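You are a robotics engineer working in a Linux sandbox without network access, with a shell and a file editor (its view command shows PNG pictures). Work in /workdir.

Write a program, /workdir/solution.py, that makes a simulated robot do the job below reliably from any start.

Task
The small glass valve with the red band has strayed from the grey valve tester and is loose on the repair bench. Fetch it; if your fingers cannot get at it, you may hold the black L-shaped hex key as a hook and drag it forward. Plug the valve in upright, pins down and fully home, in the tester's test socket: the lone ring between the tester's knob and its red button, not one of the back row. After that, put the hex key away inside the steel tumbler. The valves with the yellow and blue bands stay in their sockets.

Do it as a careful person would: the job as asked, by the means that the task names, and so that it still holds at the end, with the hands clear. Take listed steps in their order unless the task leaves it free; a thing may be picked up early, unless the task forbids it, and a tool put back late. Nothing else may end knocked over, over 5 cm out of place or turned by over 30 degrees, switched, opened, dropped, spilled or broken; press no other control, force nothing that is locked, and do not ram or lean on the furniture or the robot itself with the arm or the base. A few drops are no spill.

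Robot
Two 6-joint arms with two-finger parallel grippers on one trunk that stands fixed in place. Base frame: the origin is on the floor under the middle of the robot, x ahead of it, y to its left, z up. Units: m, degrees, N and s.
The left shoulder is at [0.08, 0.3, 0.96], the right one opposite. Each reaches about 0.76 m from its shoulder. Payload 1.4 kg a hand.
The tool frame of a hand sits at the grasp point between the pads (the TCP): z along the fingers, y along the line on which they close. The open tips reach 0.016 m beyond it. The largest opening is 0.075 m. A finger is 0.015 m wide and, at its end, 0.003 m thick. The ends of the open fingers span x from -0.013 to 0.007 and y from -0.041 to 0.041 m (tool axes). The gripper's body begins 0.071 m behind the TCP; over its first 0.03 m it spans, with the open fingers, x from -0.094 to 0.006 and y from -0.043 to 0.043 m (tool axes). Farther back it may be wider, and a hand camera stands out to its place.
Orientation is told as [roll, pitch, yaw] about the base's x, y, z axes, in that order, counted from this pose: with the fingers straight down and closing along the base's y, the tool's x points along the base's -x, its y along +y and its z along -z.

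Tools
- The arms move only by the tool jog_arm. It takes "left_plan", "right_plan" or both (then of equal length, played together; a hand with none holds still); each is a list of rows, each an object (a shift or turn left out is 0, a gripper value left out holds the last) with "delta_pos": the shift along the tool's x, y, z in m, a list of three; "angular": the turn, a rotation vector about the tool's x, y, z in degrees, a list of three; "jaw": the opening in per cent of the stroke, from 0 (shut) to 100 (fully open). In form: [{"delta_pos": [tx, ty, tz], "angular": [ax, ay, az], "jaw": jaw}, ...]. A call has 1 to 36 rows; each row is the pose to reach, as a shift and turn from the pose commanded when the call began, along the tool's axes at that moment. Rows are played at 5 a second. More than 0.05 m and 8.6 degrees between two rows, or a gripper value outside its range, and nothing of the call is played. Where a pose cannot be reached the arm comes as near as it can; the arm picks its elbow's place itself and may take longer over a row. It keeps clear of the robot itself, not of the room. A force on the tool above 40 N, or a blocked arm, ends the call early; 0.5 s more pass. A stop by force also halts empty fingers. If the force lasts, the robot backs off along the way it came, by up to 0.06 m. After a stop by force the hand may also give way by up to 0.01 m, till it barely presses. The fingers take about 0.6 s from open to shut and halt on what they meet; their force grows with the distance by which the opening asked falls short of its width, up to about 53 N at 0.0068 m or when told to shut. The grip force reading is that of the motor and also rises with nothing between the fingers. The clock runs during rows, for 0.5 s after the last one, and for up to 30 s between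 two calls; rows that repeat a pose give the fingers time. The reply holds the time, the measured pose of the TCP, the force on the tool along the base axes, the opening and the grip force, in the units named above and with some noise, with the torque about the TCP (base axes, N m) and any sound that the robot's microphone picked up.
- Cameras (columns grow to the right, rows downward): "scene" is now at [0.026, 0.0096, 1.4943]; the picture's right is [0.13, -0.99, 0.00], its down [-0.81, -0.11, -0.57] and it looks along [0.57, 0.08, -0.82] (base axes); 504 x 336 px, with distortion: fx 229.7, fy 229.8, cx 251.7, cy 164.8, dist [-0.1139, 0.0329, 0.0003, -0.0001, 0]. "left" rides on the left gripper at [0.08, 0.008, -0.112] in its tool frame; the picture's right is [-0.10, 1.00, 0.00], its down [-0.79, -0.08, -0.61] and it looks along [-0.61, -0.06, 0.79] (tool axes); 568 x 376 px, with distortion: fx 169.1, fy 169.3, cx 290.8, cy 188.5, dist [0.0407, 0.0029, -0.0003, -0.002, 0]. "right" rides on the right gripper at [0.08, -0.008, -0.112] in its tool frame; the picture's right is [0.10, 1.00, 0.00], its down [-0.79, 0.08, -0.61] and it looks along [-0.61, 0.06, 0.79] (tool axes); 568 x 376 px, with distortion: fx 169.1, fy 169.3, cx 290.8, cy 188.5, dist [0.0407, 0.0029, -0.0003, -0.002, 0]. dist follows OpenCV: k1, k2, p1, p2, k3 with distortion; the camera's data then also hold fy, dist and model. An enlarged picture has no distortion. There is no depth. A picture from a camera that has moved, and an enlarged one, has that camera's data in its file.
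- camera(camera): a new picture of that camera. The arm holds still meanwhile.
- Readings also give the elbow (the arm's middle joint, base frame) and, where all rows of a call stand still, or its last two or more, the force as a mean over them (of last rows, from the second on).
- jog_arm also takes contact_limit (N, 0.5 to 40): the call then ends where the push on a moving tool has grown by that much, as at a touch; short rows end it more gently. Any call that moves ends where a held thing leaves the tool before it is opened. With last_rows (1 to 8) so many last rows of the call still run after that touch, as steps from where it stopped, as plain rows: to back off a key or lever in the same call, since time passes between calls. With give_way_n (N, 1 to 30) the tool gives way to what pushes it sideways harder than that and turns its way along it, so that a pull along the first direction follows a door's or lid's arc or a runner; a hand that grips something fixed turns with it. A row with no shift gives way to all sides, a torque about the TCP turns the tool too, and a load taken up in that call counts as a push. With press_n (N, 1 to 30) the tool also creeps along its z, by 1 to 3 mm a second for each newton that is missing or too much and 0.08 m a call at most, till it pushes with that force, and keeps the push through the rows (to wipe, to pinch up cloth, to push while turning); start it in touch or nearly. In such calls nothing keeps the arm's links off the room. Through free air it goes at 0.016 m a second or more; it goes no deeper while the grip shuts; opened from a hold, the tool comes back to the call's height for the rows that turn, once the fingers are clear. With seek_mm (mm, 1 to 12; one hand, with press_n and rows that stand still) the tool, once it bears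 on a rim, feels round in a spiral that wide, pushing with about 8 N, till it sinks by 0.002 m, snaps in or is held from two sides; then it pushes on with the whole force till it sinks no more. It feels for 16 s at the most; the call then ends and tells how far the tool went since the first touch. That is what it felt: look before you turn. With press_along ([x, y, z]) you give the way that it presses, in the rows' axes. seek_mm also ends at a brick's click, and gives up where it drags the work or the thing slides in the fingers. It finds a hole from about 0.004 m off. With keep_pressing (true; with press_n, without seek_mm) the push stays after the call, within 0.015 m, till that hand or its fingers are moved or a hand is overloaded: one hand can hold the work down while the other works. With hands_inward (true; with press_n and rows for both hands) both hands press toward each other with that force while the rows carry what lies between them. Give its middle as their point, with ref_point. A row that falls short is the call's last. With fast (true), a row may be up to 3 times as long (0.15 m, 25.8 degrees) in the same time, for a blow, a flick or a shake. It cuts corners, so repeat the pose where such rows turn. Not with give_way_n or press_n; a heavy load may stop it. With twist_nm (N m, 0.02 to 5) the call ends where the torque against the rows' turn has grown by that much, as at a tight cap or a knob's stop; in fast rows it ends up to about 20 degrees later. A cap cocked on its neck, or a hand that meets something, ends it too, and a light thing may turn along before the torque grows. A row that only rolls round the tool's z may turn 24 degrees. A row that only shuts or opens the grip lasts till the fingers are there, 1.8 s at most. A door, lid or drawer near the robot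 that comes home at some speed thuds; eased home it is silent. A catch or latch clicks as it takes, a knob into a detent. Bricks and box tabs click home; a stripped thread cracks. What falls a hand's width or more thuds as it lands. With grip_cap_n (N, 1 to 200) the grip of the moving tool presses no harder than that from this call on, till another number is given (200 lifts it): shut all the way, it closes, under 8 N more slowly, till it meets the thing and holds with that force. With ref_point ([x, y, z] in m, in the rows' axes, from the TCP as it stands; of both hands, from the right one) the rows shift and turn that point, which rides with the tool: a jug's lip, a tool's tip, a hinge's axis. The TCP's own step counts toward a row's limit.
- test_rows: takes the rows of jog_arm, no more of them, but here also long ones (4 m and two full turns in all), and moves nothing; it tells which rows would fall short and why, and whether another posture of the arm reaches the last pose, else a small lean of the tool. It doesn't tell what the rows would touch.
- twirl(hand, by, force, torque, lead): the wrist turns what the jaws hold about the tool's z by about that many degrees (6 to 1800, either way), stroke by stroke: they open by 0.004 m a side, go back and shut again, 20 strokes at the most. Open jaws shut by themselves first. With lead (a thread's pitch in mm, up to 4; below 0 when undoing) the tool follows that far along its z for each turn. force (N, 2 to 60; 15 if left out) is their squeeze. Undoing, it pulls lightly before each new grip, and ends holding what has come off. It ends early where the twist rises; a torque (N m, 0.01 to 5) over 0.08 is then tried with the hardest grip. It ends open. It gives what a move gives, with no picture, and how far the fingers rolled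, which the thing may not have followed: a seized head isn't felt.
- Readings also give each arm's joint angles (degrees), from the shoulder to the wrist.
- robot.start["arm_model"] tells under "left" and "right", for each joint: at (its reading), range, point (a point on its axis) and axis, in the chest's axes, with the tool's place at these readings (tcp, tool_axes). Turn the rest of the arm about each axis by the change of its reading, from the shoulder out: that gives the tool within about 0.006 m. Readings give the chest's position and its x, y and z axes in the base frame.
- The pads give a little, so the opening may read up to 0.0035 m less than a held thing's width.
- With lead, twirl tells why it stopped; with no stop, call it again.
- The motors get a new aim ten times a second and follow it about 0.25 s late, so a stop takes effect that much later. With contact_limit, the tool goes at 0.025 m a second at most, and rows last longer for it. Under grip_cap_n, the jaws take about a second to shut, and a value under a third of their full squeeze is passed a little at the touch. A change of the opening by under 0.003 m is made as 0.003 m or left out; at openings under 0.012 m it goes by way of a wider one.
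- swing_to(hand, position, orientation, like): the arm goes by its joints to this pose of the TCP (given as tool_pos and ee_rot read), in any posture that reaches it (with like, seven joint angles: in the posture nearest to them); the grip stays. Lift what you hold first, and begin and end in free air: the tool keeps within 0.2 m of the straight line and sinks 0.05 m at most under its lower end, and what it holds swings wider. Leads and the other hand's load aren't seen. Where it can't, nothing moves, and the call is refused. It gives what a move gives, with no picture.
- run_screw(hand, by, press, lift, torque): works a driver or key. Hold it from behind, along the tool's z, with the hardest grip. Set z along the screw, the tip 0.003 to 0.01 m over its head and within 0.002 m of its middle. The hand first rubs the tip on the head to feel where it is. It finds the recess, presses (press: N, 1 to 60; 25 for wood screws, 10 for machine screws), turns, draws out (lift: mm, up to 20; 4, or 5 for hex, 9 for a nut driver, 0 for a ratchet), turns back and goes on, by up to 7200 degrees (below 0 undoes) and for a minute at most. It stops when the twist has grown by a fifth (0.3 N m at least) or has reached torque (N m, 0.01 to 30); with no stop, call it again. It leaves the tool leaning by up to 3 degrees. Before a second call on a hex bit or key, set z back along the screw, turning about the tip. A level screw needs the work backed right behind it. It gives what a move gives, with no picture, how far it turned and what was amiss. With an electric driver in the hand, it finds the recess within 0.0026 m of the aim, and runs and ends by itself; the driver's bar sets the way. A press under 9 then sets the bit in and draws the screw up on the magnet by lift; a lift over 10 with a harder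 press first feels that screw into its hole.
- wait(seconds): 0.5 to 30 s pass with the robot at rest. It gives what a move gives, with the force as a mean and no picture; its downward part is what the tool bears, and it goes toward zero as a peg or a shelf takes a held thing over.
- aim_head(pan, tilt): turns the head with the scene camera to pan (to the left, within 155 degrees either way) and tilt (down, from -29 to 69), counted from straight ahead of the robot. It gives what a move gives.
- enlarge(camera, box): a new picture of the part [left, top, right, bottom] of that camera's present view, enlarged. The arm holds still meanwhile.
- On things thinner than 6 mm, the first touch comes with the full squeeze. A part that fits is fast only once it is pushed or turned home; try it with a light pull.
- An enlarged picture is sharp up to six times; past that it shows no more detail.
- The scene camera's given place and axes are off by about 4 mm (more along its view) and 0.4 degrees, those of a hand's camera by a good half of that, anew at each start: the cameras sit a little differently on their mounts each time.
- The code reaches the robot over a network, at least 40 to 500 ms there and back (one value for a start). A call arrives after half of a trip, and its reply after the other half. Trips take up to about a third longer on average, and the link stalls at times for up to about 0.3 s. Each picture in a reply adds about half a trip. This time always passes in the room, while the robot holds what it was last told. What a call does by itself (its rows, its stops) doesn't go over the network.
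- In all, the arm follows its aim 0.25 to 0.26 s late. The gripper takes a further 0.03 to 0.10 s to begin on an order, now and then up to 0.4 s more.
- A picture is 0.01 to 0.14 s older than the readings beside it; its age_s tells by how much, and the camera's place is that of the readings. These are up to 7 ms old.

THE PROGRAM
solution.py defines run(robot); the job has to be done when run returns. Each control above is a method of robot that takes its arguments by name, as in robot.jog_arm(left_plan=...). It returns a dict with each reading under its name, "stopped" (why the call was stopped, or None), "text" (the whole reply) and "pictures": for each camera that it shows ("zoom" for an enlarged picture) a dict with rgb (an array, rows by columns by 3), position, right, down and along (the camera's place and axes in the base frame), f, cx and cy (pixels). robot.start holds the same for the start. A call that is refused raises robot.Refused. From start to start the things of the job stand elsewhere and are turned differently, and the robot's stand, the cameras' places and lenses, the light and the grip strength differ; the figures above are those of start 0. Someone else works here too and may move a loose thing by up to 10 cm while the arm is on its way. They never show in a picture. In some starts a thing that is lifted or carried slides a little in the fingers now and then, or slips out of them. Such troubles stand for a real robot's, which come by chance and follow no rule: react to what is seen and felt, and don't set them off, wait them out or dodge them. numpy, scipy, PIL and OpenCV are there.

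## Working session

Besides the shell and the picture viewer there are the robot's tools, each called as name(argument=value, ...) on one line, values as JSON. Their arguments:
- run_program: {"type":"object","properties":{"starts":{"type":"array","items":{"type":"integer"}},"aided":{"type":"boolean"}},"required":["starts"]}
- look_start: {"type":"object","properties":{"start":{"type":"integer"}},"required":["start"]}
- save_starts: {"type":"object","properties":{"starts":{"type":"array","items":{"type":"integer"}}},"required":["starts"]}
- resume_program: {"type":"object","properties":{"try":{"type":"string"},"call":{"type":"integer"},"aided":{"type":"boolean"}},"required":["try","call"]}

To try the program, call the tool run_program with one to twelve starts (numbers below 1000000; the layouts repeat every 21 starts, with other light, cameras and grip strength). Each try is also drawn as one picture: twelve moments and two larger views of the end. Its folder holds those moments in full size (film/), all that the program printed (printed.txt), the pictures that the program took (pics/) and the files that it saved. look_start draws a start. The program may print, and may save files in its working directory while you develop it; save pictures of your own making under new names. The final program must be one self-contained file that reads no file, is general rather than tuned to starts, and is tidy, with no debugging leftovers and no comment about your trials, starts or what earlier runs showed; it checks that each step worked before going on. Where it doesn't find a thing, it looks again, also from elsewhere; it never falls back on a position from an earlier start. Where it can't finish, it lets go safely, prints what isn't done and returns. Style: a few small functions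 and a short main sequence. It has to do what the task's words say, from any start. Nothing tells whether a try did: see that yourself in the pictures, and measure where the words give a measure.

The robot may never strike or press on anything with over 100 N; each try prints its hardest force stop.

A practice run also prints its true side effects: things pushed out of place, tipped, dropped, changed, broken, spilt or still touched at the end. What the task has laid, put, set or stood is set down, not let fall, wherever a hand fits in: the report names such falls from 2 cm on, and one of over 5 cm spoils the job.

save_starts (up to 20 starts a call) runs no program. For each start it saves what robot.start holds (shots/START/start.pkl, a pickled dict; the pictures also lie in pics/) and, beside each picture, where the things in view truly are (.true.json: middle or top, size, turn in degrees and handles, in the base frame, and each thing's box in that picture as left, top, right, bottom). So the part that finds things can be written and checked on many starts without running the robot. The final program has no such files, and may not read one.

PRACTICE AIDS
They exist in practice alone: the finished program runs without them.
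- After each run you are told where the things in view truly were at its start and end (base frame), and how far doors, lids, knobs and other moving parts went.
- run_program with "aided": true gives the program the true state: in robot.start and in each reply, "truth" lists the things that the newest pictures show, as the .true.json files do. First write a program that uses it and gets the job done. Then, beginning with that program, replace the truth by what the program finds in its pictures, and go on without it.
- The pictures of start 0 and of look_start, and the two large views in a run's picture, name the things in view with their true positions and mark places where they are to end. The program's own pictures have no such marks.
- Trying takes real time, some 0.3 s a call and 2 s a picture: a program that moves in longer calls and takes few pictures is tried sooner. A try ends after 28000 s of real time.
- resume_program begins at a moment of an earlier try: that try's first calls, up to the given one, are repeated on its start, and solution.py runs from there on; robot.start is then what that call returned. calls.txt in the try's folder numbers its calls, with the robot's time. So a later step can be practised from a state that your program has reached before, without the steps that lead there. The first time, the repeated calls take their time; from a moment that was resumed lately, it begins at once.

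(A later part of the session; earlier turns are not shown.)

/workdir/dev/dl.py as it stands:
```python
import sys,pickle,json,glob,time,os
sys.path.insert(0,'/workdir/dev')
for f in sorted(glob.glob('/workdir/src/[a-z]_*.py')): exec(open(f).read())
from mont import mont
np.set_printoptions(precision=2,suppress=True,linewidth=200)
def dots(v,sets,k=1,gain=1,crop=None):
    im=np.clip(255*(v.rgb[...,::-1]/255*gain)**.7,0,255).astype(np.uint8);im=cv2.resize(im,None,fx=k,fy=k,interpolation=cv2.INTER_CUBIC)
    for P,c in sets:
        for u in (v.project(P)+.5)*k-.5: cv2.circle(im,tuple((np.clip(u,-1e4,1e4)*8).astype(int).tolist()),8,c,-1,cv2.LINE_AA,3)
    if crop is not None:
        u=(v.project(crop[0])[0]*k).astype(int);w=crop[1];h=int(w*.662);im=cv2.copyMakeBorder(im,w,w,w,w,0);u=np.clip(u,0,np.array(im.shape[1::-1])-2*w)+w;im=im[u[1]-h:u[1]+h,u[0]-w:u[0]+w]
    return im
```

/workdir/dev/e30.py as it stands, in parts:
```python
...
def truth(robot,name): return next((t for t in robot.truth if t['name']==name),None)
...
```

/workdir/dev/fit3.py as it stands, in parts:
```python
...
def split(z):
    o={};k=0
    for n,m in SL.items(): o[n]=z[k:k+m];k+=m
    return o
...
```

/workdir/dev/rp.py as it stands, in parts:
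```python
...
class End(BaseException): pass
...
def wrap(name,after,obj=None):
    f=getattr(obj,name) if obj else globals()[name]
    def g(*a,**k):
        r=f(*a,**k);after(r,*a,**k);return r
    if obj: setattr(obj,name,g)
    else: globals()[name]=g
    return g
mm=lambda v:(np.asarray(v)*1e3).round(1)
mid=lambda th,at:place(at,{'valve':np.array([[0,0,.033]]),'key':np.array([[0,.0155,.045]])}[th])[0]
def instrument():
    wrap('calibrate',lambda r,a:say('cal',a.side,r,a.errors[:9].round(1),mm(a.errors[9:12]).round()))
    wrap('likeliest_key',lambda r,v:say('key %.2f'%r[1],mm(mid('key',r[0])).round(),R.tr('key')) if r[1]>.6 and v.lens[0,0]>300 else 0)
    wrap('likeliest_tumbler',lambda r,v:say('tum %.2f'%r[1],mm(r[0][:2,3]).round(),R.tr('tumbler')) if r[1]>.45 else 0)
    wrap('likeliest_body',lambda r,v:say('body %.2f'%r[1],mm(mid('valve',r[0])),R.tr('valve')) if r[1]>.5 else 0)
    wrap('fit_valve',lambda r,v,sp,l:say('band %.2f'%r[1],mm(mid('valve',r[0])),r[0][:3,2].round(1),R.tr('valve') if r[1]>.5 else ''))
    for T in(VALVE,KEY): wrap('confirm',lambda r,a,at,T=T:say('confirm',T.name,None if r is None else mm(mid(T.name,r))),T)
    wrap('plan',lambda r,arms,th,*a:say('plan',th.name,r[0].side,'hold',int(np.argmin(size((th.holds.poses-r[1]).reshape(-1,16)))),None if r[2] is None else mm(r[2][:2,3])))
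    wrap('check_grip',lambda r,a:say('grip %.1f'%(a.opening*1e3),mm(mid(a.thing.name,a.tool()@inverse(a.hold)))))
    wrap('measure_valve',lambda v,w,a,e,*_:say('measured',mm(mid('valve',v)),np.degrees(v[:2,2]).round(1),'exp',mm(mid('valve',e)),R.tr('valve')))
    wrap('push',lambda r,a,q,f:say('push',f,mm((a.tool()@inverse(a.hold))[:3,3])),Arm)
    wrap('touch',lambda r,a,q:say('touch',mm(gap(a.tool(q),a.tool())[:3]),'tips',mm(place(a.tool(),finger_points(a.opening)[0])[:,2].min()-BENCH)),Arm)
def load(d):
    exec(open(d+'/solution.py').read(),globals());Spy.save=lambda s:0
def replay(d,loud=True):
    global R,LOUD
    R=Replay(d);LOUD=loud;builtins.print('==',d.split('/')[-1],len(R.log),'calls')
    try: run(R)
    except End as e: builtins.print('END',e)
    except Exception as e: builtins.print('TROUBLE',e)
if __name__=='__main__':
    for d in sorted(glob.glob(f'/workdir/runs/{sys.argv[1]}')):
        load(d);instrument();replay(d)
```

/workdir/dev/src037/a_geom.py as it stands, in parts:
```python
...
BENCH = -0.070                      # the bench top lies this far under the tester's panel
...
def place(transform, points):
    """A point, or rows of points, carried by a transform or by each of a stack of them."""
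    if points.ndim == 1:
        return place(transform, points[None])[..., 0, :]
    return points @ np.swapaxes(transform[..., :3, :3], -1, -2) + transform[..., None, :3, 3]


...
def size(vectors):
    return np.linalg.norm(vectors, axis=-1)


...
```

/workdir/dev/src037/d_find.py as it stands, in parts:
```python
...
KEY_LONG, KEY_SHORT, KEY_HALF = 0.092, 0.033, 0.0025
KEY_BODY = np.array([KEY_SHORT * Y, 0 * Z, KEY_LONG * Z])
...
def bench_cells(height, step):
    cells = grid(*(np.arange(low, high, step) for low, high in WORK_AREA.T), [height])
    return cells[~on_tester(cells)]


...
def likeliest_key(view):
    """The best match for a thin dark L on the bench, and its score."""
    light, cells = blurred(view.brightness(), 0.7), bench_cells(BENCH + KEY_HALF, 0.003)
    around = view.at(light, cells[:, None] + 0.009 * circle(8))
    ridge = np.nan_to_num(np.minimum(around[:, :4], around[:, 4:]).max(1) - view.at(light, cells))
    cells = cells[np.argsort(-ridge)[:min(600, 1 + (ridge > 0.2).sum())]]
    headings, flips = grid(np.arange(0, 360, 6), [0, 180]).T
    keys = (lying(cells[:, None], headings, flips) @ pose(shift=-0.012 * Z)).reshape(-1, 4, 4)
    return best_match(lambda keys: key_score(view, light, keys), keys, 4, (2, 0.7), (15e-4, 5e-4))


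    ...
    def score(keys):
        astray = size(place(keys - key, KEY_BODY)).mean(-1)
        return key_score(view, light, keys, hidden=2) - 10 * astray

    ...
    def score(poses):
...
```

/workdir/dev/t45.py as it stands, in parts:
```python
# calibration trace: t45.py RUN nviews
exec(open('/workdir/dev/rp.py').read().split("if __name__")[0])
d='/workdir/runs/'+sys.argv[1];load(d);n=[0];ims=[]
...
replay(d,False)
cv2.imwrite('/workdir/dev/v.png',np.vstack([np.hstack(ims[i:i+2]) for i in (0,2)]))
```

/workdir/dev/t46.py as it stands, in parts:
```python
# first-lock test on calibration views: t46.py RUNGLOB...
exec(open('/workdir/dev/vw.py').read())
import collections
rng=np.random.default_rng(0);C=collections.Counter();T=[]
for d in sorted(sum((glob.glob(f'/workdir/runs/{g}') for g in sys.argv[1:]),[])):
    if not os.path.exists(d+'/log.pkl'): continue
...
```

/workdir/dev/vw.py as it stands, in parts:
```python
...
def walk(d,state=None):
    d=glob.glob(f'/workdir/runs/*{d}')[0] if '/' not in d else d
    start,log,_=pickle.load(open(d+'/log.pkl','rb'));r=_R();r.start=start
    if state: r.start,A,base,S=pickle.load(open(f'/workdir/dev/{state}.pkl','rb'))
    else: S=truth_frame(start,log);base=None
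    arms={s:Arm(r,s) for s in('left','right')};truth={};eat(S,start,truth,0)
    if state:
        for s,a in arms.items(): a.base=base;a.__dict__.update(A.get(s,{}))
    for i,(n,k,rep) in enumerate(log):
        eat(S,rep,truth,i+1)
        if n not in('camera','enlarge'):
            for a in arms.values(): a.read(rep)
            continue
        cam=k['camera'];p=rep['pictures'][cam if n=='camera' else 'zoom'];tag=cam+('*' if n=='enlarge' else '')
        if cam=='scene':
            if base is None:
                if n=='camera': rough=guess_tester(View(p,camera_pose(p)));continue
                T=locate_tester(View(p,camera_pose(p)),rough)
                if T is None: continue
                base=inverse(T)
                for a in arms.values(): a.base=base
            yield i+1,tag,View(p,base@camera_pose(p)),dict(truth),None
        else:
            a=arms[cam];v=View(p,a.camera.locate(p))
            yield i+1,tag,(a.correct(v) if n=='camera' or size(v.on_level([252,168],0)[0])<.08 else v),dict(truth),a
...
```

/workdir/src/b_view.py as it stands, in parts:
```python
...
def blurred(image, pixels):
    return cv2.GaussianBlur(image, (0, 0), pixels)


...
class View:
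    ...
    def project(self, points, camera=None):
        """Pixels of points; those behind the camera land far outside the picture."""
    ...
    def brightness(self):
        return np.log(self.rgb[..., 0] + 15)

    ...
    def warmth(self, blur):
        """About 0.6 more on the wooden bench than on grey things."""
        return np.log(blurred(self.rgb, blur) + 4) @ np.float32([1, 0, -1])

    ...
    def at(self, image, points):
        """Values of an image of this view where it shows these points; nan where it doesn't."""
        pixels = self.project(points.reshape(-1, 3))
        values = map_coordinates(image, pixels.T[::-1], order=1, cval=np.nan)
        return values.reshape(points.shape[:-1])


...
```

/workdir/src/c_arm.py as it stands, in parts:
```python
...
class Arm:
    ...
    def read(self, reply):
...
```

```bash
cd /workdir; rm -rf dev/src038; cp -r src dev/src038; df -h /workdir | tail -1; du -sh runs
```

```text
/dev/vda        252G  5.5G   76G   7% /
4.0G	runs
```

run_program(starts=[132,168,169,173,175,177,178,179,180,182], aided=true)

```text
start 132: the program ran to its end; ended at 179 s after 103 calls; force stops 0; side effects: none; picture: runs/038_start132/film.png
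truly, at the start (base frame, m): banded valve middle [0.304, 0.757, 0.853], turned 45.0 degrees; valve tester test socket middle [0.436, 0.52, 0.892], turned -45.0 degrees; hex key middle [0.176, 0.658, 0.822], turned -25.0 degrees; steel tumbler middle [0.45, 0.346, 0.864], turned -103.0 degrees; small parts drawer middle [0.132, 0.839, 0.716], slid to 0.0 (shut 0.0, open 0.3); heater voltage knob middle [0.368, 0.588, 0.899], turned to 0.0 degrees (shut 0.0, open 120.0); solder reel middle [0.28, 0.874, 0.834], turned 45.0 degrees; soldering iron middle [0.213, 0.962, 0.863], turned -45.0 degrees; soldering iron stand middle [0.195, 0.945, 0.846], turned -45.0 degrees; iron cord middle [0.032, 0.982, 0.826]; banded valve middle [0.467, 0.651, 0.918], turned -45.0 degrees; extractor power switch middle [0.441, 0.858, 0.861], turned to -7.0 degrees (shut -7.0, open 7.0); banded valve middle [0.503, 0.616, 0.918], turned -45.0 degrees; emission test button middle [0.496, 0.453, 0.894], slid to -0.0 (shut 0.0, open 0.003)
truly, at the end (base frame, m): banded valve middle [0.436, 0.52, 0.918], turned 7.0 degrees; hex key middle [0.458, 0.345, 0.871], turned 167.0 degrees; steel tumbler middle [0.45, 0.346, 0.864], turned -103.0 degrees
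truly, parts that move: small parts drawer slides from 0 (shut) to 300 (open) mm: 0 at the start, 0 to 0 on the way, 0 at the end; heater voltage knob turns from 0 (shut) to 120 (open) degrees: 0 at the start, 0 to 0 on the way, 0 at the end; extractor power switch turns from -7 (shut) to 7 (open) degrees: -7 at the start, -7 to -7 on the way, -7 at the end; emission test button slides from 0 (shut) to 3 (open) mm: -0 at the start, -0 to -0 on the way, -0 at the end; extractor fan turns from 0 (shut) to 360 (open) degrees: -0 at the start, -0 to -0 on the way, -0 at the end; shorts test button slides from 0 (shut) to 3 (open) mm: -0 at the start, -0 to -0 on the way, -0 at the end; valve tester power switch turns from -7 (shut) to 7 (open) degrees: -7 at the start, -7 to -7 on the way, -7 at the end; string drawer slides from 0 (shut) to 300 (open) mm: 0 at the start, 0 to 0 on the way, 0 at the end

start 168: the program ran to its end; ended at 277 s after 147 calls; force stops 0; side effects: none; picture: runs/038_start168/film.png
truly, at the start (base frame, m): banded valve middle [0.7, 0.32, 0.853], turned 0.0 degrees; valve tester test socket middle [0.626, 0.06, 0.892], turned -90.0 degrees; hex key middle [0.509, 0.281, 0.822], turned 118.0 degrees; steel tumbler middle [0.524, -0.029, 0.864], turned 42.0 degrees; pickup winder crank middle [0.548, -0.37, 0.895], turned to 0.0 degrees (shut 0.0, open 360.0); heater voltage knob middle [0.626, 0.155, 0.899], turned to 0.0 degrees (shut 0.0, open 120.0); valve tester power switch middle [0.626, -0.14, 0.896], turned to -7.0 degrees (shut -7.0, open 7.0); shorts test button middle [0.621, -0.085, 0.894], slid to -0.0 (shut 0.0, open 0.003); pickup bobbin middle [0.716, -0.34, 0.895], turned to 0.0 degrees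 (shut 0.0, open 360.0); crimping lever middle [0.599, -0.55, 1.007], turned to -50.0 degrees (shut -50.0, open 3.0); emission test button middle [0.621, -0.03, 0.894], slid to -0.0 (shut 0.0, open 0.003); small parts drawer middle [0.636, 0.5, 0.716], slid to 0.0 (shut 0.0, open 0.3); banded valve middle [0.741, 0.13, 0.918], turned -90.0 degrees; solder reel middle [0.766, 0.42, 0.834], turned 0.0 degrees; waxing sponge middle [0.536, -0.67, 0.836]; banded valve middle [0.741, 0.08, 0.918], turned -90.0 degrees
truly, at the end (base frame, m): banded valve middle [0.626, 0.06, 0.918], turned -24.0 degrees; hex key middle [0.532, -0.036, 0.868], turned 140.0 degrees; steel tumbler middle [0.524, -0.029, 0.864], turned 42.0 degrees; crimping lever middle [0.599, -0.55, 1.007], turned to -50.0 degrees (shut -50.0, open 3.0); waxing sponge middle [0.536, -0.67, 0.836]; pickup winder crank middle [0.548, -0.37, 0.895], turned to 0.0 degrees (shut 0.0, open 360.0)
truly, parts that move: pickup winder crank turns from 0 (shut) to 360 (open) degrees: 0 at the start, 0 to 0 on the way, 0 at the end; heater voltage knob turns from 0 (shut) to 120 (open) degrees: 0 at the start, 0 to 0 on the way, 0 at the end; valve tester power switch turns from -7 (shut) to 7 (open) degrees: -7 at the start, -7 to -7 on the way, -7 at the end; shorts test button slides from 0 (shut) to 3 (open) mm: -0 at the start, -0 to -0 on the way, -0 at the end; pickup bobbin turns from 0 (shut) to 360 (open) degrees: 0 at the start, 0 to 0 on the way, 0 at the end; crimping lever turns from -50 (shut) to 3 (open) degrees: -50 at the start, -50 to -50 on the way, -50 at the end; emission test button slides from 0 (shut) to 3 (open) mm: -0 at the start, -0 to -0 on the way, -0 at the end; small parts drawer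 slides from 0 (shut) to 300 (open) mm: 0 at the start, 0 to 0 on the way, 0 at the end
A try went wrong: the key is not in the fingers.

start 169: the program ran to its end; ended at 268 s after 134 calls; force stops 0; side effects: none; picture: runs/038_start169/film.png
truly, at the start (base frame, m): banded valve middle [0.7, 0.32, 0.853], turned 0.0 degrees; valve tester test socket middle [0.626, 0.06, 0.892], turned -90.0 degrees; hex key middle [0.53, 0.216, 0.822], turned 105.0 degrees; steel tumbler middle [0.527, -0.068, 0.864], turned -15.0 degrees; heater voltage knob middle [0.626, 0.155, 0.899], turned to 0.0 degrees (shut 0.0, open 120.0); valve tester power switch middle [0.626, -0.14, 0.896], turned to -7.0 degrees (shut -7.0, open 7.0); shorts test button middle [0.621, -0.085, 0.894], slid to -0.0 (shut 0.0, open 0.003); crimping lever middle [0.599, -0.55, 1.007], turned to -50.0 degrees (shut -50.0, open 3.0); emission test button middle [0.621, -0.03, 0.894], slid to -0.0 (shut 0.0, open 0.003); small parts drawer middle [0.636, 0.5, 0.716], slid to 0.0 (shut 0.0, open 0.3); banded valve middle [0.741, 0.13, 0.918], turned -90.0 degrees; solder reel middle [0.766, 0.42, 0.834], turned 0.0 degrees; waxing sponge middle [0.536, -0.67, 0.836]; banded valve middle [0.741, 0.08, 0.918], turned -90.0 degrees; soldering iron middle [0.781, 0.53, 0.863], turned -90.0 degrees; string drawer middle [0.636, 0.0, 0.716], slid to 0.0 (shut 0.0, open 0.3)
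truly, at the end (base frame, m): banded valve middle [0.626, 0.06, 0.918], turned -31.0 degrees; hex key middle [0.536, -0.07, 0.87], turned 155.0 degrees; steel tumbler middle [0.527, -0.068, 0.864], turned -15.0 degrees; crimping lever middle [0.599, -0.55, 1.007], turned to -50.0 degrees (shut -50.0, open 3.0); waxing sponge middle [0.536, -0.67, 0.836]; pickup winder crank middle [0.548, -0.37, 0.895], turned to 0.0 degrees (shut 0.0, open 360.0)
truly, parts that move: heater voltage knob turns from 0 (shut) to 120 (open) degrees: 0 at the start, 0 to 0 on the way, 0 at the end; valve tester power switch turns from -7 (shut) to 7 (open) degrees: -7 at the start, -7 to -7 on the way, -7 at the end; shorts test button slides from 0 (shut) to 3 (open) mm: -0 at the start, -0 to -0 on the way, -0 at the end; crimping lever turns from -50 (shut) to 3 (open) degrees: -50 at the start, -50 to -50 on the way, -50 at the end; emission test button slides from 0 (shut) to 3 (open) mm: -0 at the start, -0 to -0 on the way, -0 at the end; small parts drawer slides from 0 (shut) to 300 (open) mm: 0 at the start, 0 to 0 on the way, 0 at the end; string drawer slides from 0 (shut) to 300 (open) mm: 0 at the start, 0 to 0 on the way, 0 at the end; pickup winder crank turns from 0 (shut) to 360 (open) degrees: 0 at the start, 0 to 0 on the way, 0 at the end

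start 173: the program ran to its end; ended at 252 s after 124 calls; force stops 0; side effects: none; picture: runs/038_start173/film.png
truly, at the start (base frame, m): banded valve middle [0.7, 0.32, 0.853], turned 0.0 degrees; valve tester test socket middle [0.626, 0.06, 0.892], turned -90.0 degrees; hex key middle [0.536, 0.267, 0.822], turned -42.0 degrees; steel tumbler middle [0.509, -0.014, 0.864], turned 176.0 degrees; pickup winder crank middle [0.548, -0.37, 0.895], turned to 0.0 degrees (shut 0.0, open 360.0); heater voltage knob middle [0.626, 0.155, 0.899], turned to 0.0 degrees (shut 0.0, open 120.0); valve tester power switch middle [0.626, -0.14, 0.896], turned to -7.0 degrees (shut -7.0, open 7.0); shorts test button middle [0.621, -0.085, 0.894], slid to -0.0 (shut 0.0, open 0.003); crimping lever middle [0.599, -0.55, 1.007], turned to -50.0 degrees (shut -50.0, open 3.0); small parts drawer middle [0.636, 0.5, 0.716], slid to 0.0 (shut 0.0, open 0.3); emission test button middle [0.621, -0.03, 0.894], slid to -0.0 (shut 0.0, open 0.003); banded valve middle [0.741, 0.13, 0.918], turned -90.0 degrees; solder reel middle [0.766, 0.42, 0.834], turned 0.0 degrees; waxing sponge middle [0.536, -0.67, 0.836]; banded valve middle [0.741, 0.08, 0.918], turned -90.0 degrees; soldering iron middle [0.781, 0.53, 0.863], turned -90.0 degrees
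truly, at the end (base frame, m): banded valve middle [0.626, 0.06, 0.918], turned -24.0 degrees; hex key middle [0.517, -0.019, 0.87], turned 145.0 degrees; steel tumbler middle [0.509, -0.014, 0.864], turned 176.0 degrees; crimping lever middle [0.599, -0.55, 1.007], turned to -50.0 degrees (shut -50.0, open 3.0); waxing sponge middle [0.536, -0.67, 0.836]; pickup winder crank middle [0.548, -0.37, 0.895], turned to 0.0 degrees (shut 0.0, open 360.0)
truly, parts that move: pickup winder crank turns from 0 (shut) to 360 (open) degrees: 0 at the start, 0 to 0 on the way, 0 at the end; heater voltage knob turns from 0 (shut) to 120 (open) degrees: 0 at the start, 0 to 0 on the way, 0 at the end; valve tester power switch turns from -7 (shut) to 7 (open) degrees: -7 at the start, -7 to -7 on the way, -7 at the end; shorts test button slides from 0 (shut) to 3 (open) mm: -0 at the start, -0 to -0 on the way, -0 at the end; crimping lever turns from -50 (shut) to 3 (open) degrees: -50 at the start, -50 to -50 on the way, -50 at the end; small parts drawer slides from 0 (shut) to 300 (open) mm: 0 at the start, 0 to 0 on the way, 0 at the end; emission test button slides from 0 (shut) to 3 (open) mm: -0 at the start, -0 to -0 on the way, -0 at the end; string drawer slides from 0 (shut) to 300 (open) mm: 0 at the start, 0 to 0 on the way, 0 at the end

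start 175: the program ran to its end; ended at 234 s after 104 calls; force stops 0; side effects: none; picture: runs/038_start175/film.png
truly, at the start (base frame, m): banded valve middle [0.7, 0.32, 0.853], turned 0.0 degrees; valve tester test socket middle [0.626, 0.06, 0.892], turned -90.0 degrees; hex key middle [0.5, 0.259, 0.822], turned 80.0 degrees; steel tumbler middle [0.511, -0.115, 0.864], turned -75.0 degrees; heater voltage knob middle [0.626, 0.155, 0.899], turned to 0.0 degrees (shut 0.0, open 120.0); valve tester power switch middle [0.626, -0.14, 0.896], turned to -7.0 degrees (shut -7.0, open 7.0); shorts test button middle [0.621, -0.085, 0.894], slid to -0.0 (shut 0.0, open 0.003); pickup bobbin middle [0.716, -0.34, 0.895], turned to 0.0 degrees (shut 0.0, open 360.0); crimping lever middle [0.599, -0.55, 1.007], turned to -50.0 degrees (shut -50.0, open 3.0); emission test button middle [0.621, -0.03, 0.894], slid to -0.0 (shut 0.0, open 0.003); small parts drawer middle [0.636, 0.5, 0.716], slid to 0.0 (shut 0.0, open 0.3); banded valve middle [0.741, 0.13, 0.918], turned -90.0 degrees; solder reel middle [0.766, 0.42, 0.834], turned 0.0 degrees; waxing sponge middle [0.536, -0.67, 0.836]; banded valve middle [0.741, 0.08, 0.918], turned -90.0 degrees; string drawer middle [0.636, 0.0, 0.716], slid to 0.0 (shut 0.0, open 0.3)
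truly, at the end (base frame, m): banded valve middle [0.626, 0.06, 0.918], turned -24.0 degrees; valve tester test socket middle [0.626, 0.06, 0.892], turned -90.0 degrees; hex key middle [0.518, -0.11, 0.872], turned -166.0 degrees; steel tumbler middle [0.511, -0.115, 0.864], turned -75.0 degrees; crimping lever middle [0.599, -0.55, 1.007], turned to -50.0 degrees (shut -50.0, open 3.0); waxing sponge middle [0.536, -0.67, 0.836]; pickup winder crank middle [0.548, -0.37, 0.895], turned to 0.0 degrees (shut 0.0, open 360.0)
truly, parts that move: heater voltage knob turns from 0 (shut) to 120 (open) degrees: 0 at the start, 0 to 0 on the way, 0 at the end; valve tester power switch turns from -7 (shut) to 7 (open) degrees: -7 at the start, -7 to -7 on the way, -7 at the end; shorts test button slides from 0 (shut) to 3 (open) mm: -0 at the start, -0 to -0 on the way, -0 at the end; pickup bobbin turns from 0 (shut) to 360 (open) degrees: 0 at the start, 0 to 0 on the way, 0 at the end; crimping lever turns from -50 (shut) to 3 (open) degrees: -50 at the start, -50 to -50 on the way, -50 at the end; emission test button slides from 0 (shut) to 3 (open) mm: -0 at the start, -0 to -0 on the way, -0 at the end; small parts drawer slides from 0 (shut) to 300 (open) mm: 0 at the start, 0 to 0 on the way, 0 at the end; string drawer slides from 0 (shut) to 300 (open) mm: 0 at the start, 0 to 0 on the way, 0 at the end

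start 177: the program ran to its end; ended at 271 s after 134 calls; force stops 0; side effects: none; picture: runs/038_start177/film.png
truly, at the start (base frame, m): banded valve middle [0.7, 0.32, 0.853], turned 0.0 degrees; valve tester test socket middle [0.626, 0.06, 0.892], turned -90.0 degrees; hex key middle [0.544, 0.193, 0.822], turned -111.0 degrees; steel tumbler middle [0.531, -0.059, 0.864], turned -133.0 degrees; turns counter reset button middle [0.608, -0.34, 0.944], slid to -0.0 (shut 0.0, open 0.003); heater voltage knob middle [0.626, 0.155, 0.899], turned to 0.0 degrees (shut 0.0, open 120.0); valve tester power switch middle [0.626, -0.14, 0.896], turned to -7.0 degrees (shut -7.0, open 7.0); shorts test button middle [0.621, -0.085, 0.894], slid to -0.0 (shut 0.0, open 0.003); crimping lever middle [0.599, -0.55, 1.007], turned to -50.0 degrees (shut -50.0, open 3.0); emission test button middle [0.621, -0.03, 0.894], slid to -0.0 (shut 0.0, open 0.003); small parts drawer middle [0.636, 0.5, 0.716], slid to 0.0 (shut 0.0, open 0.3); banded valve middle [0.741, 0.13, 0.918], turned -90.0 degrees; solder reel middle [0.766, 0.42, 0.834], turned 0.0 degrees; waxing sponge middle [0.536, -0.67, 0.836]; banded valve middle [0.741, 0.08, 0.918], turned -90.0 degrees; string drawer middle [0.636, 0.0, 0.716], slid to 0.0 (shut 0.0, open 0.3)
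truly, at the end (base frame, m): banded valve middle [0.627, 0.06, 0.918], turned -23.0 degrees; valve tester test socket middle [0.626, 0.06, 0.892], turned -90.0 degrees; hex key middle [0.537, -0.068, 0.869], turned 121.0 degrees; steel tumbler middle [0.53, -0.059, 0.864], turned -133.0 degrees; crimping lever middle [0.599, -0.55, 1.007], turned to -50.0 degrees (shut -50.0, open 3.0); waxing sponge middle [0.536, -0.67, 0.836]; pickup winder crank middle [0.548, -0.37, 0.895], turned to 0.0 degrees (shut 0.0, open 360.0); turns counter reset button middle [0.608, -0.34, 0.944], slid to -0.0 (shut 0.0, open 0.003)
truly, parts that move: turns counter reset button slides from 0 (shut) to 3 (open) mm: -0 at the start, -0 to -0 on the way, -0 at the end; heater voltage knob turns from 0 (shut) to 120 (open) degrees: 0 at the start, 0 to 0 on the way, 0 at the end; valve tester power switch turns from -7 (shut) to 7 (open) degrees: -7 at the start, -7 to -7 on the way, -7 at the end; shorts test button slides from 0 (shut) to 3 (open) mm: -0 at the start, -0 to -0 on the way, -0 at the end; crimping lever turns from -50 (shut) to 3 (open) degrees: -50 at the start, -50 to -50 on the way, -50 at the end; emission test button slides from 0 (shut) to 3 (open) mm: -0 at the start, -0 to -0 on the way, -0 at the end; small parts drawer slides from 0 (shut) to 300 (open) mm: 0 at the start, 0 to 0 on the way, 0 at the end; string drawer slides from 0 (shut) to 300 (open) mm: 0 at the start, 0 to 0 on the way, 0 at the end

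start 178: the program ran to its end; ended at 272 s after 131 calls; force stops 0; side effects: none; picture: runs/038_start178/film.png
truly, at the start (base frame, m): banded valve middle [0.7, 0.27, 0.853], turned 0.0 degrees; valve tester test socket middle [0.626, 0.01, 0.892], turned -90.0 degrees; hex key middle [0.567, 0.299, 0.822], turned 84.0 degrees; steel tumbler middle [0.515, -0.291, 0.864], turned 75.0 degrees; pickup winder crank middle [0.548, -0.42, 0.895], turned to 0.0 degrees (shut 0.0, open 360.0); turns counter reset button middle [0.608, -0.39, 0.944], slid to -0.0 (shut 0.0, open 0.003); shorts test button middle [0.621, -0.135, 0.894], slid to -0.0 (shut 0.0, open 0.003); heater voltage knob middle [0.626, 0.105, 0.899], turned to 0.0 degrees (shut 0.0, open 120.0); emission test button middle [0.621, -0.08, 0.894], slid to -0.0 (shut 0.0, open 0.003); small parts drawer middle [0.636, 0.45, 0.716], slid to 0.0 (shut 0.0, open 0.3); solder reel middle [0.766, 0.37, 0.834], turned 0.0 degrees; string drawer middle [0.636, -0.05, 0.716], slid to 0.0 (shut 0.0, open 0.3); crimping lever middle [0.599, -0.6, 1.007], turned to -50.0 degrees (shut -50.0, open 3.0); soldering iron middle [0.781, 0.48, 0.863], turned -90.0 degrees; soldering iron stand middle [0.756, 0.48, 0.846], turned -90.0 degrees; banded valve middle [0.741, 0.08, 0.918], turned -90.0 degrees
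truly, at the end (base frame, m): banded valve middle [0.626, 0.01, 0.918], turned -23.0 degrees; valve tester test socket middle [0.626, 0.01, 0.892], turned -90.0 degrees; hex key middle [0.523, -0.295, 0.87], turned 146.0 degrees; steel tumbler middle [0.515, -0.291, 0.864], turned 74.0 degrees; crimping lever middle [0.599, -0.6, 1.007], turned to -50.0 degrees (shut -50.0, open 3.0); pickup winder crank middle [0.548, -0.42, 0.895], turned to 0.0 degrees (shut 0.0, open 360.0); waxing sponge middle [0.536, -0.72, 0.836]
truly, parts that move: pickup winder crank turns from 0 (shut) to 360 (open) degrees: 0 at the start, 0 to 0 on the way, 0 at the end; turns counter reset button slides from 0 (shut) to 3 (open) mm: -0 at the start, -0 to -0 on the way, -0 at the end; shorts test button slides from 0 (shut) to 3 (open) mm: -0 at the start, -0 to -0 on the way, -0 at the end; heater voltage knob turns from 0 (shut) to 120 (open) degrees: 0 at the start, 0 to 0 on the way, 0 at the end; emission test button slides from 0 (shut) to 3 (open) mm: -0 at the start, -0 to -0 on the way, -0 at the end; small parts drawer slides from 0 (shut) to 300 (open) mm: 0 at the start, 0 to 0 on the way, 0 at the end; string drawer slides from 0 (shut) to 300 (open) mm: 0 at the start, 0 to 0 on the way, 0 at the end; crimping lever turns from -50 (shut) to 3 (open) degrees: -50 at the start, -50 to -50 on the way, -50 at the end

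start 179: the program ran to its end; ended at 312 s after 158 calls; force stops 0; side effects: none; picture: runs/038_start179/film.png
truly, at the start (base frame, m): banded valve middle [0.7, 0.12, 0.853], turned 0.0 degrees; valve tester test socket middle [0.626, -0.14, 0.892], turned -90.0 degrees; hex key middle [0.502, 0.075, 0.822], turned 68.0 degrees; steel tumbler middle [0.527, -0.252, 0.864], turned 139.0 degrees; small parts drawer middle [0.636, 0.3, 0.716], slid to 0.0 (shut 0.0, open 0.3); pickup winder crank middle [0.548, -0.57, 0.895], turned to 0.0 degrees (shut 0.0, open 360.0); string drawer middle [0.636, -0.2, 0.716], slid to 0.0 (shut 0.0, open 0.3); turns counter reset button middle [0.608, -0.54, 0.944], slid to -0.0 (shut 0.0, open 0.003); iron cord middle [0.667, 0.472, 0.826]; heater voltage knob middle [0.626, -0.045, 0.899], turned to 0.0 degrees (shut 0.0, open 120.0); soldering iron middle [0.781, 0.33, 0.863], turned -90.0 degrees; soldering iron stand middle [0.756, 0.33, 0.846], turned -90.0 degrees; solder reel middle [0.766, 0.22, 0.834], turned 0.0 degrees; banded valve middle [0.741, -0.12, 0.918], turned -90.0 degrees; banded valve middle [0.741, -0.07, 0.918], turned -90.0 degrees
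truly, at the end (base frame, m): banded valve middle [0.627, -0.14, 0.918], turned -32.0 degrees; valve tester test socket middle [0.626, -0.14, 0.892], turned -90.0 degrees; hex key middle [0.537, -0.252, 0.869], turned 172.0 degrees; steel tumbler middle [0.527, -0.252, 0.864], turned 139.0 degrees; pickup winder crank middle [0.548, -0.57, 0.895], turned to 0.0 degrees (shut 0.0, open 360.0); iron cord middle [0.667, 0.472, 0.826]
truly, parts that move: small parts drawer slides from 0 (shut) to 300 (open) mm: 0 at the start, 0 to 0 on the way, 0 at the end; pickup winder crank turns from 0 (shut) to 360 (open) degrees: 0 at the start, 0 to 0 on the way, 0 at the end; string drawer slides from 0 (shut) to 300 (open) mm: 0 at the start, 0 to 0 on the way, 0 at the end; turns counter reset button slides from 0 (shut) to 3 (open) mm: -0 at the start, -0 to -0 on the way, -0 at the end; heater voltage knob turns from 0 (shut) to 120 (open) degrees: 0 at the start, 0 to 0 on the way, 0 at the end; extractor power switch turns from -7 (shut) to 7 (open) degrees: -7 at the start, -7 to -7 on the way, -7 at the end; supply voltage knob turns from 0 (shut) to 210 (open) degrees: 0 at the start, 0 to 0 on the way, 0 at the end; extractor fan turns from 0 (shut) to 360 (open) degrees: -0 at the start, -0 to -0 on the way, -0 at the end

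start 180: the program ran to its end; ended at 192 s after 98 calls; force stops 0; side effects: none; picture: runs/038_start180/film.png
truly, at the start (base frame, m): banded valve middle [0.7, 0.32, 0.853], turned 0.0 degrees; valve tester test socket middle [0.626, 0.06, 0.892], turned -90.0 degrees; hex key middle [0.511, 0.223, 0.822], turned 63.0 degrees; steel tumbler middle [0.512, -0.236, 0.864], turned -60.0 degrees; heater voltage knob middle [0.626, 0.155, 0.899], turned to 0.0 degrees (shut 0.0, open 120.0); valve tester power switch middle [0.626, -0.14, 0.896], turned to -7.0 degrees (shut -7.0, open 7.0); shorts test button middle [0.621, -0.085, 0.894], slid to -0.0 (shut 0.0, open 0.003); pickup bobbin middle [0.716, -0.34, 0.895], turned to 0.0 degrees (shut 0.0, open 360.0); crimping lever middle [0.599, -0.55, 1.007], turned to -50.0 degrees (shut -50.0, open 3.0); emission test button middle [0.621, -0.03, 0.894], slid to -0.0 (shut 0.0, open 0.003); small parts drawer middle [0.636, 0.5, 0.716], slid to 0.0 (shut 0.0, open 0.3); banded valve middle [0.741, 0.13, 0.918], turned -90.0 degrees; solder reel middle [0.766, 0.42, 0.834], turned 0.0 degrees; waxing sponge middle [0.536, -0.67, 0.836]; banded valve middle [0.741, 0.08, 0.918], turned -90.0 degrees; soldering iron middle [0.781, 0.53, 0.863], turned -90.0 degrees
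truly, at the end (base frame, m): banded valve middle [0.626, 0.06, 0.918], turned -27.0 degrees; valve tester test socket middle [0.626, 0.06, 0.892], turned -90.0 degrees; hex key middle [0.516, -0.229, 0.872], turned -165.0 degrees; steel tumbler middle [0.512, -0.236, 0.864], turned -60.0 degrees; crimping lever middle [0.599, -0.55, 1.007], turned to -50.0 degrees (shut -50.0, open 3.0); waxing sponge middle [0.536, -0.67, 0.836]; pickup winder crank middle [0.548, -0.37, 0.895], turned to 0.0 degrees (shut 0.0, open 360.0)
truly, parts that move: heater voltage knob turns from 0 (shut) to 120 (open) degrees: 0 at the start, 0 to 0 on the way, 0 at the end; valve tester power switch turns from -7 (shut) to 7 (open) degrees: -7 at the start, -7 to -7 on the way, -7 at the end; shorts test button slides from 0 (shut) to 3 (open) mm: -0 at the start, -0 to -0 on the way, -0 at the end; pickup bobbin turns from 0 (shut) to 360 (open) degrees: 0 at the start, 0 to 0 on the way, 0 at the end; crimping lever turns from -50 (shut) to 3 (open) degrees: -50 at the start, -50 to -50 on the way, -50 at the end; emission test button slides from 0 (shut) to 3 (open) mm: -0 at the start, -0 to -0 on the way, -0 at the end; small parts drawer slides from 0 (shut) to 300 (open) mm: 0 at the start, 0 to 0 on the way, 0 at the end; string drawer slides from 0 (shut) to 300 (open) mm: 0 at the start, 0 to 0 on the way, 0 at the end

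start 182: the program ran to its end; ended at 323 s after 204 calls; force stops 0; side effects: none; picture: runs/038_start182/film.png
truly, at the start (base frame, m): banded valve middle [0.7, 0.32, 0.853], turned 0.0 degrees; valve tester test socket middle [0.626, 0.06, 0.892], turned -90.0 degrees; hex key middle [0.559, 0.404, 0.822], turned 84.0 degrees; steel tumbler middle [0.53, -0.083, 0.864], turned -124.0 degrees; heater voltage knob middle [0.626, 0.155, 0.899], turned to 0.0 degrees (shut 0.0, open 120.0); valve tester power switch middle [0.626, -0.14, 0.896], turned to -7.0 degrees (shut -7.0, open 7.0); shorts test button middle [0.621, -0.085, 0.894], slid to -0.0 (shut 0.0, open 0.003); pickup bobbin middle [0.716, -0.34, 0.895], turned to 0.0 degrees (shut 0.0, open 360.0); crimping lever middle [0.599, -0.55, 1.007], turned to -50.0 degrees (shut -50.0, open 3.0); emission test button middle [0.621, -0.03, 0.894], slid to -0.0 (shut 0.0, open 0.003); small parts drawer middle [0.636, 0.5, 0.716], slid to 0.0 (shut 0.0, open 0.3); banded valve middle [0.741, 0.13, 0.918], turned -90.0 degrees; waxing sponge middle [0.536, -0.67, 0.836]; banded valve middle [0.741, 0.08, 0.918], turned -90.0 degrees; string drawer middle [0.636, 0.0, 0.716], slid to 0.0 (shut 0.0, open 0.3); soldering iron middle [0.781, 0.53, 0.863], turned -90.0 degrees
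truly, at the end (base frame, m): banded valve middle [0.626, 0.06, 0.918], turned -25.0 degrees; valve tester test socket middle [0.626, 0.06, 0.892], turned -90.0 degrees; hex key middle [0.538, -0.083, 0.871], turned 170.0 degrees; steel tumbler middle [0.53, -0.083, 0.864], turned -124.0 degrees; crimping lever middle [0.599, -0.55, 1.007], turned to -50.0 degrees (shut -50.0, open 3.0); waxing sponge middle [0.536, -0.67, 0.836]; pickup winder crank middle [0.548, -0.37, 0.895], turned to 0.0 degrees (shut 0.0, open 360.0)
truly, parts that move: heater voltage knob turns from 0 (shut) to 120 (open) degrees: 0 at the start, 0 to 0 on the way, 0 at the end; valve tester power switch turns from -7 (shut) to 7 (open) degrees: -7 at the start, -7 to -7 on the way, -7 at the end; shorts test button slides from 0 (shut) to 3 (open) mm: -0 at the start, -0 to -0 on the way, -0 at the end; pickup bobbin turns from 0 (shut) to 360 (open) degrees: 0 at the start, 0 to 0 on the way, 0 at the end; crimping lever turns from -50 (shut) to 3 (open) degrees: -50 at the start, -50 to -50 on the way, -50 at the end; emission test button slides from 0 (shut) to 3 (open) mm: -0 at the start, -0 to -0 on the way, -0 at the end; small parts drawer slides from 0 (shut) to 300 (open) mm: 0 at the start, 0 to 0 on the way, 0 at the end; string drawer slides from 0 (shut) to 300 (open) mm: 0 at the start, 0 to 0 on the way, 0 at the end
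A try went wrong: the key lies on the bench.
A try went wrong: no hand gets at the key.
A try went wrong: no hand gets at the key.
A try went wrong: no hand gets at the key.
A try went wrong: no hand gets at the key.
A try went wrong: no hand gets at the key.
A try went wrong: no hand gets at the key.
A try went wrong: no hand gets at the key.
A try went wrong: no hand gets at the key.
A try went wrong: no hand gets at the key.
A try went wrong: no hand gets at the key.
A try went wrong: no hand gets at the key.
Not done: putting the key away, as every try went wrong.
```

```bash
cd /workdir
cat > dev/t47.py <<'E'
# overlays of accepted key sightings that are wrong: t47.py RUN
exec(open('/workdir/dev/rp.py').read().split("if __name__")[0])
d='/workdir/runs/'+sys.argv[1];load(d);ims=[]
def sk(r,v):
    if r[1]>.85:
        e=size(mid('key',r[0])-R.truth['key'][0]);print(R.i,'%.2f'%r[1],mm(mid('key',r[0])),'err %.0f'%(e*1e3),'f %.0f'%v.lens[0,0])
        if e>.02:
            P=place(r[0],np.r_[np.linspace(KEY_SHORT*Y,0*Z,4),np.linspace(0*Z,KEY_LONG*Z,9)]);ims.append(dots(v,[(P,(0,255,0))],1,1.3))
            if len(ims)==2: raise End('')
wrap('likeliest_key',sk);replay(d,False)
cv2.imwrite('/workdir/dev/v.png',np.hstack(ims))
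E
python3 dev/t47.py 038_start182
```

```text
== 038_start182 204 calls
64 1.20 [-68.8 342.2 -67.5] err 3 f 876
65 1.20 [-69.3 341.7 -67.5] err 3 f 1248
86 1.20 [-110.5  150.2  -67.5] err 4 f 876
87 1.20 [-111.3  150.1  -67.5] err 4 f 1281
120 0.97 [ 92.  452.5 -67.5] err 624 f 1283
A try went wrong: the key lies on the bench.
127 0.88 [ 93.  452.  -67.5] err 624 f 1283
END 
```

View /workdir/dev/v.png

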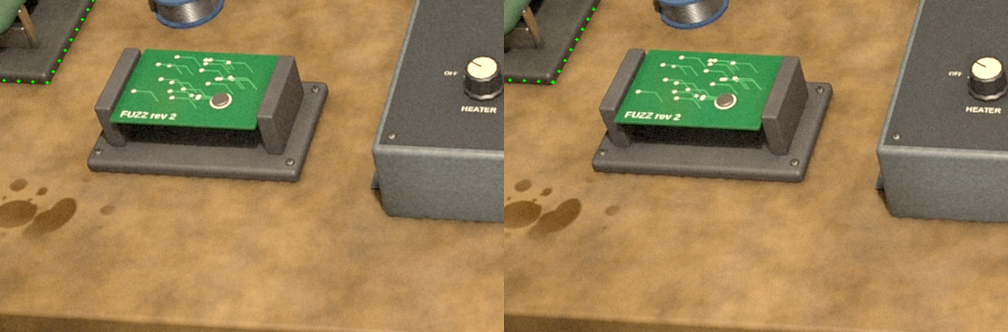

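```bash
cd /workdir; cat > dev/t48.py <<'E'
# key sightings: brightness score vs warmth score, true/false: t48.py out RUNGLOB...
exec(open('/workdir/dev/vw.py').read())
out=[]
for d in sorted(sum((glob.glob(f'/workdir/runs/{g}') for g in sys.argv[2:]),[])):
    if not os.path.exists(d+'/log.pkl'): continue
    n=0;last=None
    for i,tag,v,tr,a in walk(d):
        if a is not None:
            n+=1;a.calibrated=a.calibrated or n>6
            continue
        if i>200: break
        if 'key' not in tr or 'valve' not in tr or size(tr['valve'][0][:2])>.01 or tr['valve'][0][2]>.03 or v.lens[0,0]<300: continue
        k,s=likeliest_key(v)
        if s<.55: continue
        e=size(place(k,np.array([0,.0155,.045]))-tr['key'][0])
        line=np.r_[np.outer(np.linspace(.012,KEY_LONG-.004,9),Z),np.outer(np.linspace(.012,KEY_SHORT-.004,3),Y)];be=.0075*np.repeat([Y,Z],[9,3],axis=0)
        W=v.at(v.warmth(.7),place(k,np.r_[line,line+be,line-be])).reshape(3,12);B=v.at(blurred(v.brightness(),.7),place(k,np.r_[line,line+be,line-be])).reshape(3,12)
        out.append((d[-12:],i,v.lens[0,0],s,e,place(k,KEY_BODY).mean(0),W,B))
    pickle.dump(out,open(sys.argv[1],'wb'))
E
(timeout 560 python3 dev/t48.py /tmp/k1.pkl '038*' '035*' '032*' > /tmp/a.txt 2>&1 & timeout 560 python3 dev/t48.py /tmp/k2.pkl '037*' '036*' '034*' > /tmp/b.txt 2>&1; wait); tail -3 /tmp/a.txt /tmp/b.txt
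cat > /tmp/s.py <<'E'
import pickle,numpy as np
np.set_printoptions(precision=2,suppress=True,linewidth=200)
o=pickle.load(open('/tmp/k1.pkl','rb'))+pickle.load(open('/tmp/k2.pkl','rb'))
f=lambda W:np.nanmean(np.minimum(W[1],W[2])-W[0])
T=np.array([[r[3],f(r[6]),f(r[7]),np.nanmean(abs(r[6][1]-r[6][2]))] for r in o if r[4]<.012]);F=np.array([[r[3],f(r[6]),f(r[7]),np.nanmean(abs(r[6][1]-r[6][2]))] for r in o if r[4]>.03])
print(len({r[0] for r in o}),'runs',len(T),len(F));print('true  score,warm ridge,bright ridge,warm asym\n',np.percentile(T,[0,2,10,50,100],axis=0));print('false\n',np.percentile(F,[0,50,90,100],axis=0))
for r in sorted([r for r in o if r[4]>.03],key=lambda r:-r[3])[:6]: print(r[0],r[1],'%.2f'%r[3],(r[5][:2]*1e3).round(),'%.2f %.2f'%(f(r[6]),f(r[7])))
E
python3 /tmp/s.py
```

```text
36 runs 163 170
true  score,warm ridge,bright ridge,warm asym
 [[ 0.8  -0.06  0.56  0.03]
 [ 0.9  -0.05  0.63  0.03]
 [ 1.2  -0.01  0.69  0.04]
 [ 1.2   0.14  0.84  0.06]
 [ 1.2   0.44  1.07  0.3 ]]
false
 [[ 0.55 -0.53  0.3   0.06]
 [ 0.61 -0.26  0.51  0.67]
 [ 0.77 -0.01  0.6   0.69]
 [ 0.99  0.27  1.04  0.71]]
038_start182 173 0.99 [ 79. 447.] -0.42 0.51
038_start182 120 0.97 [ 78. 448.] -0.38 0.51
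038_start182 166 0.97 [ 77. 448.] -0.45 0.50
038_start182 157 0.95 [ 78. 448.] -0.39 0.51
038_start182 134 0.95 [ 78. 448.] -0.40 0.50
038_start182 141 0.95 [ 78. 448.] -0.39 0.51tail: option used in invalid context -- 3
```

```bash
cd /workdir; cat >> /tmp/s.py <<'E'
print()
def sc(r,k,m):
    L=r[7]+k*r[6];st=(np.minimum(L[1],L[2])-L[0]).reshape(4,3).mean(-1).clip(-.2,.6)
    return st.min()+st.mean()-m*max(0,np.mean(abs(r[6][1]-r[6][2]))-.3)
for k,m in((0,0),(.5,0),(1,0),(0,1)):
    t=[sc(r,k,m) for r in o if r[4]<.012];f_=[min(sc(r,k,m),9) for r in o if r[4]>.03]
    print(k,m,'true',np.nanpercentile(t,[0,1,2,5,10]),'false',np.nanpercentile(f_,[50,90,98,100]))
for r in sorted([r for r in o if r[4]<.012],key=lambda r:r[3])[:5]: print('T',r[0],r[1],'%.2f'%r[3],(r[5][:2]*1e3).round(),'f%.0f'%r[2],'%.2f'%sc(r,1,0))
for r in sorted([r for r in o if r[4]>.03],key=lambda r:-sc(r,1,0))[:5]: print('F',r[0],r[1],'%.2f'%r[3],(r[5][:2]*1e3).round(),'err%.0f'%(r[4]*1e3),'%.2f'%sc(r,1,0))
E
python3 /tmp/s.py | tail -14
```

```text
0 0 true [0.92 1.   1.06 1.2  1.2 ] false [0.82 1.04 1.09 1.16]
0.5 0 true [0.98 1.07 1.12 1.19 1.2 ] false [0.58 0.73 0.82 0.93]
1 0 true [1.05 1.06 1.11 1.15 1.18] false [0.31 0.58 0.69 0.83]
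0 1 true [0.92 1.   1.06 1.2  1.2 ] false [0.56 0.7  0.73 0.9 ]
T 036_start166 103 0.80 [-64. 235.] f851 1.06
T 036_start166 99 0.81 [-64. 235.] f851 1.05
T 036_start145 94 0.86 [-65. 235.] f847 1.18
T 036_start145 98 0.87 [-65. 235.] f847 1.19
T /034_start20 60 1.00 [-89. 117.] f876 1.20
F 035_start139 103 0.57 [-162.  -22.] err205 0.83
F 036_start130 118 0.64 [  81. -348.] err234 0.80
F 034_start132 91 0.57 [-109. -117.] err403 0.72
F 037_start155 126 0.68 [-185. -242.] err136 0.69
F 036_start158 121 0.63 [ 38. 158.] err195 0.69
```

```bash
cd /workdir; python3 - <<'E'
p='/workdir/src/d_find.py';s=open(p).read()
old='''    """The best match for a thin dark L on the bench, and its score."""
    light, cells = blurred(view.brightness(), 0.7), bench_cells(BENCH + KEY_HALF, 0.003)
'''
new='''    """The best match for a thin dark L with wood on both its sides, and its score."""
    light = blurred(view.brightness(), 0.7) + view.warmth(0.7)
    cells = bench_cells(BENCH + KEY_HALF, 0.003)
'''
assert old in s
open(p,'w').write(s.replace(old,new))
E
cat > /tmp/v.py <<'E'
exec(open('/workdir/dev/vw.py').read())
ims=[]
for run in('038_start132','038_start169','038_start175','038_start179','037_start149','037_start155'):
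    vs=[(v,tr) for i,tag,v,tr,a in walk('/workdir/runs/'+run) if tag=='scene*'][-7:]
    c=vs[-1][1]['tumbler'][0]+[0,0,.03];v=min((v for v,_ in vs[-4:]),key=lambda v:size(v.project(c)[0]-[252,168]))
    ims.append(cv2.resize(dots(v,[],3,1.5,(c,190)),(330,220)))
cv2.imwrite('/workdir/dev/v.png',np.vstack([np.hstack(ims[:3]),np.hstack(ims[3:])]))
E
python3 /tmp/v.py
```

```text
(no output)
```

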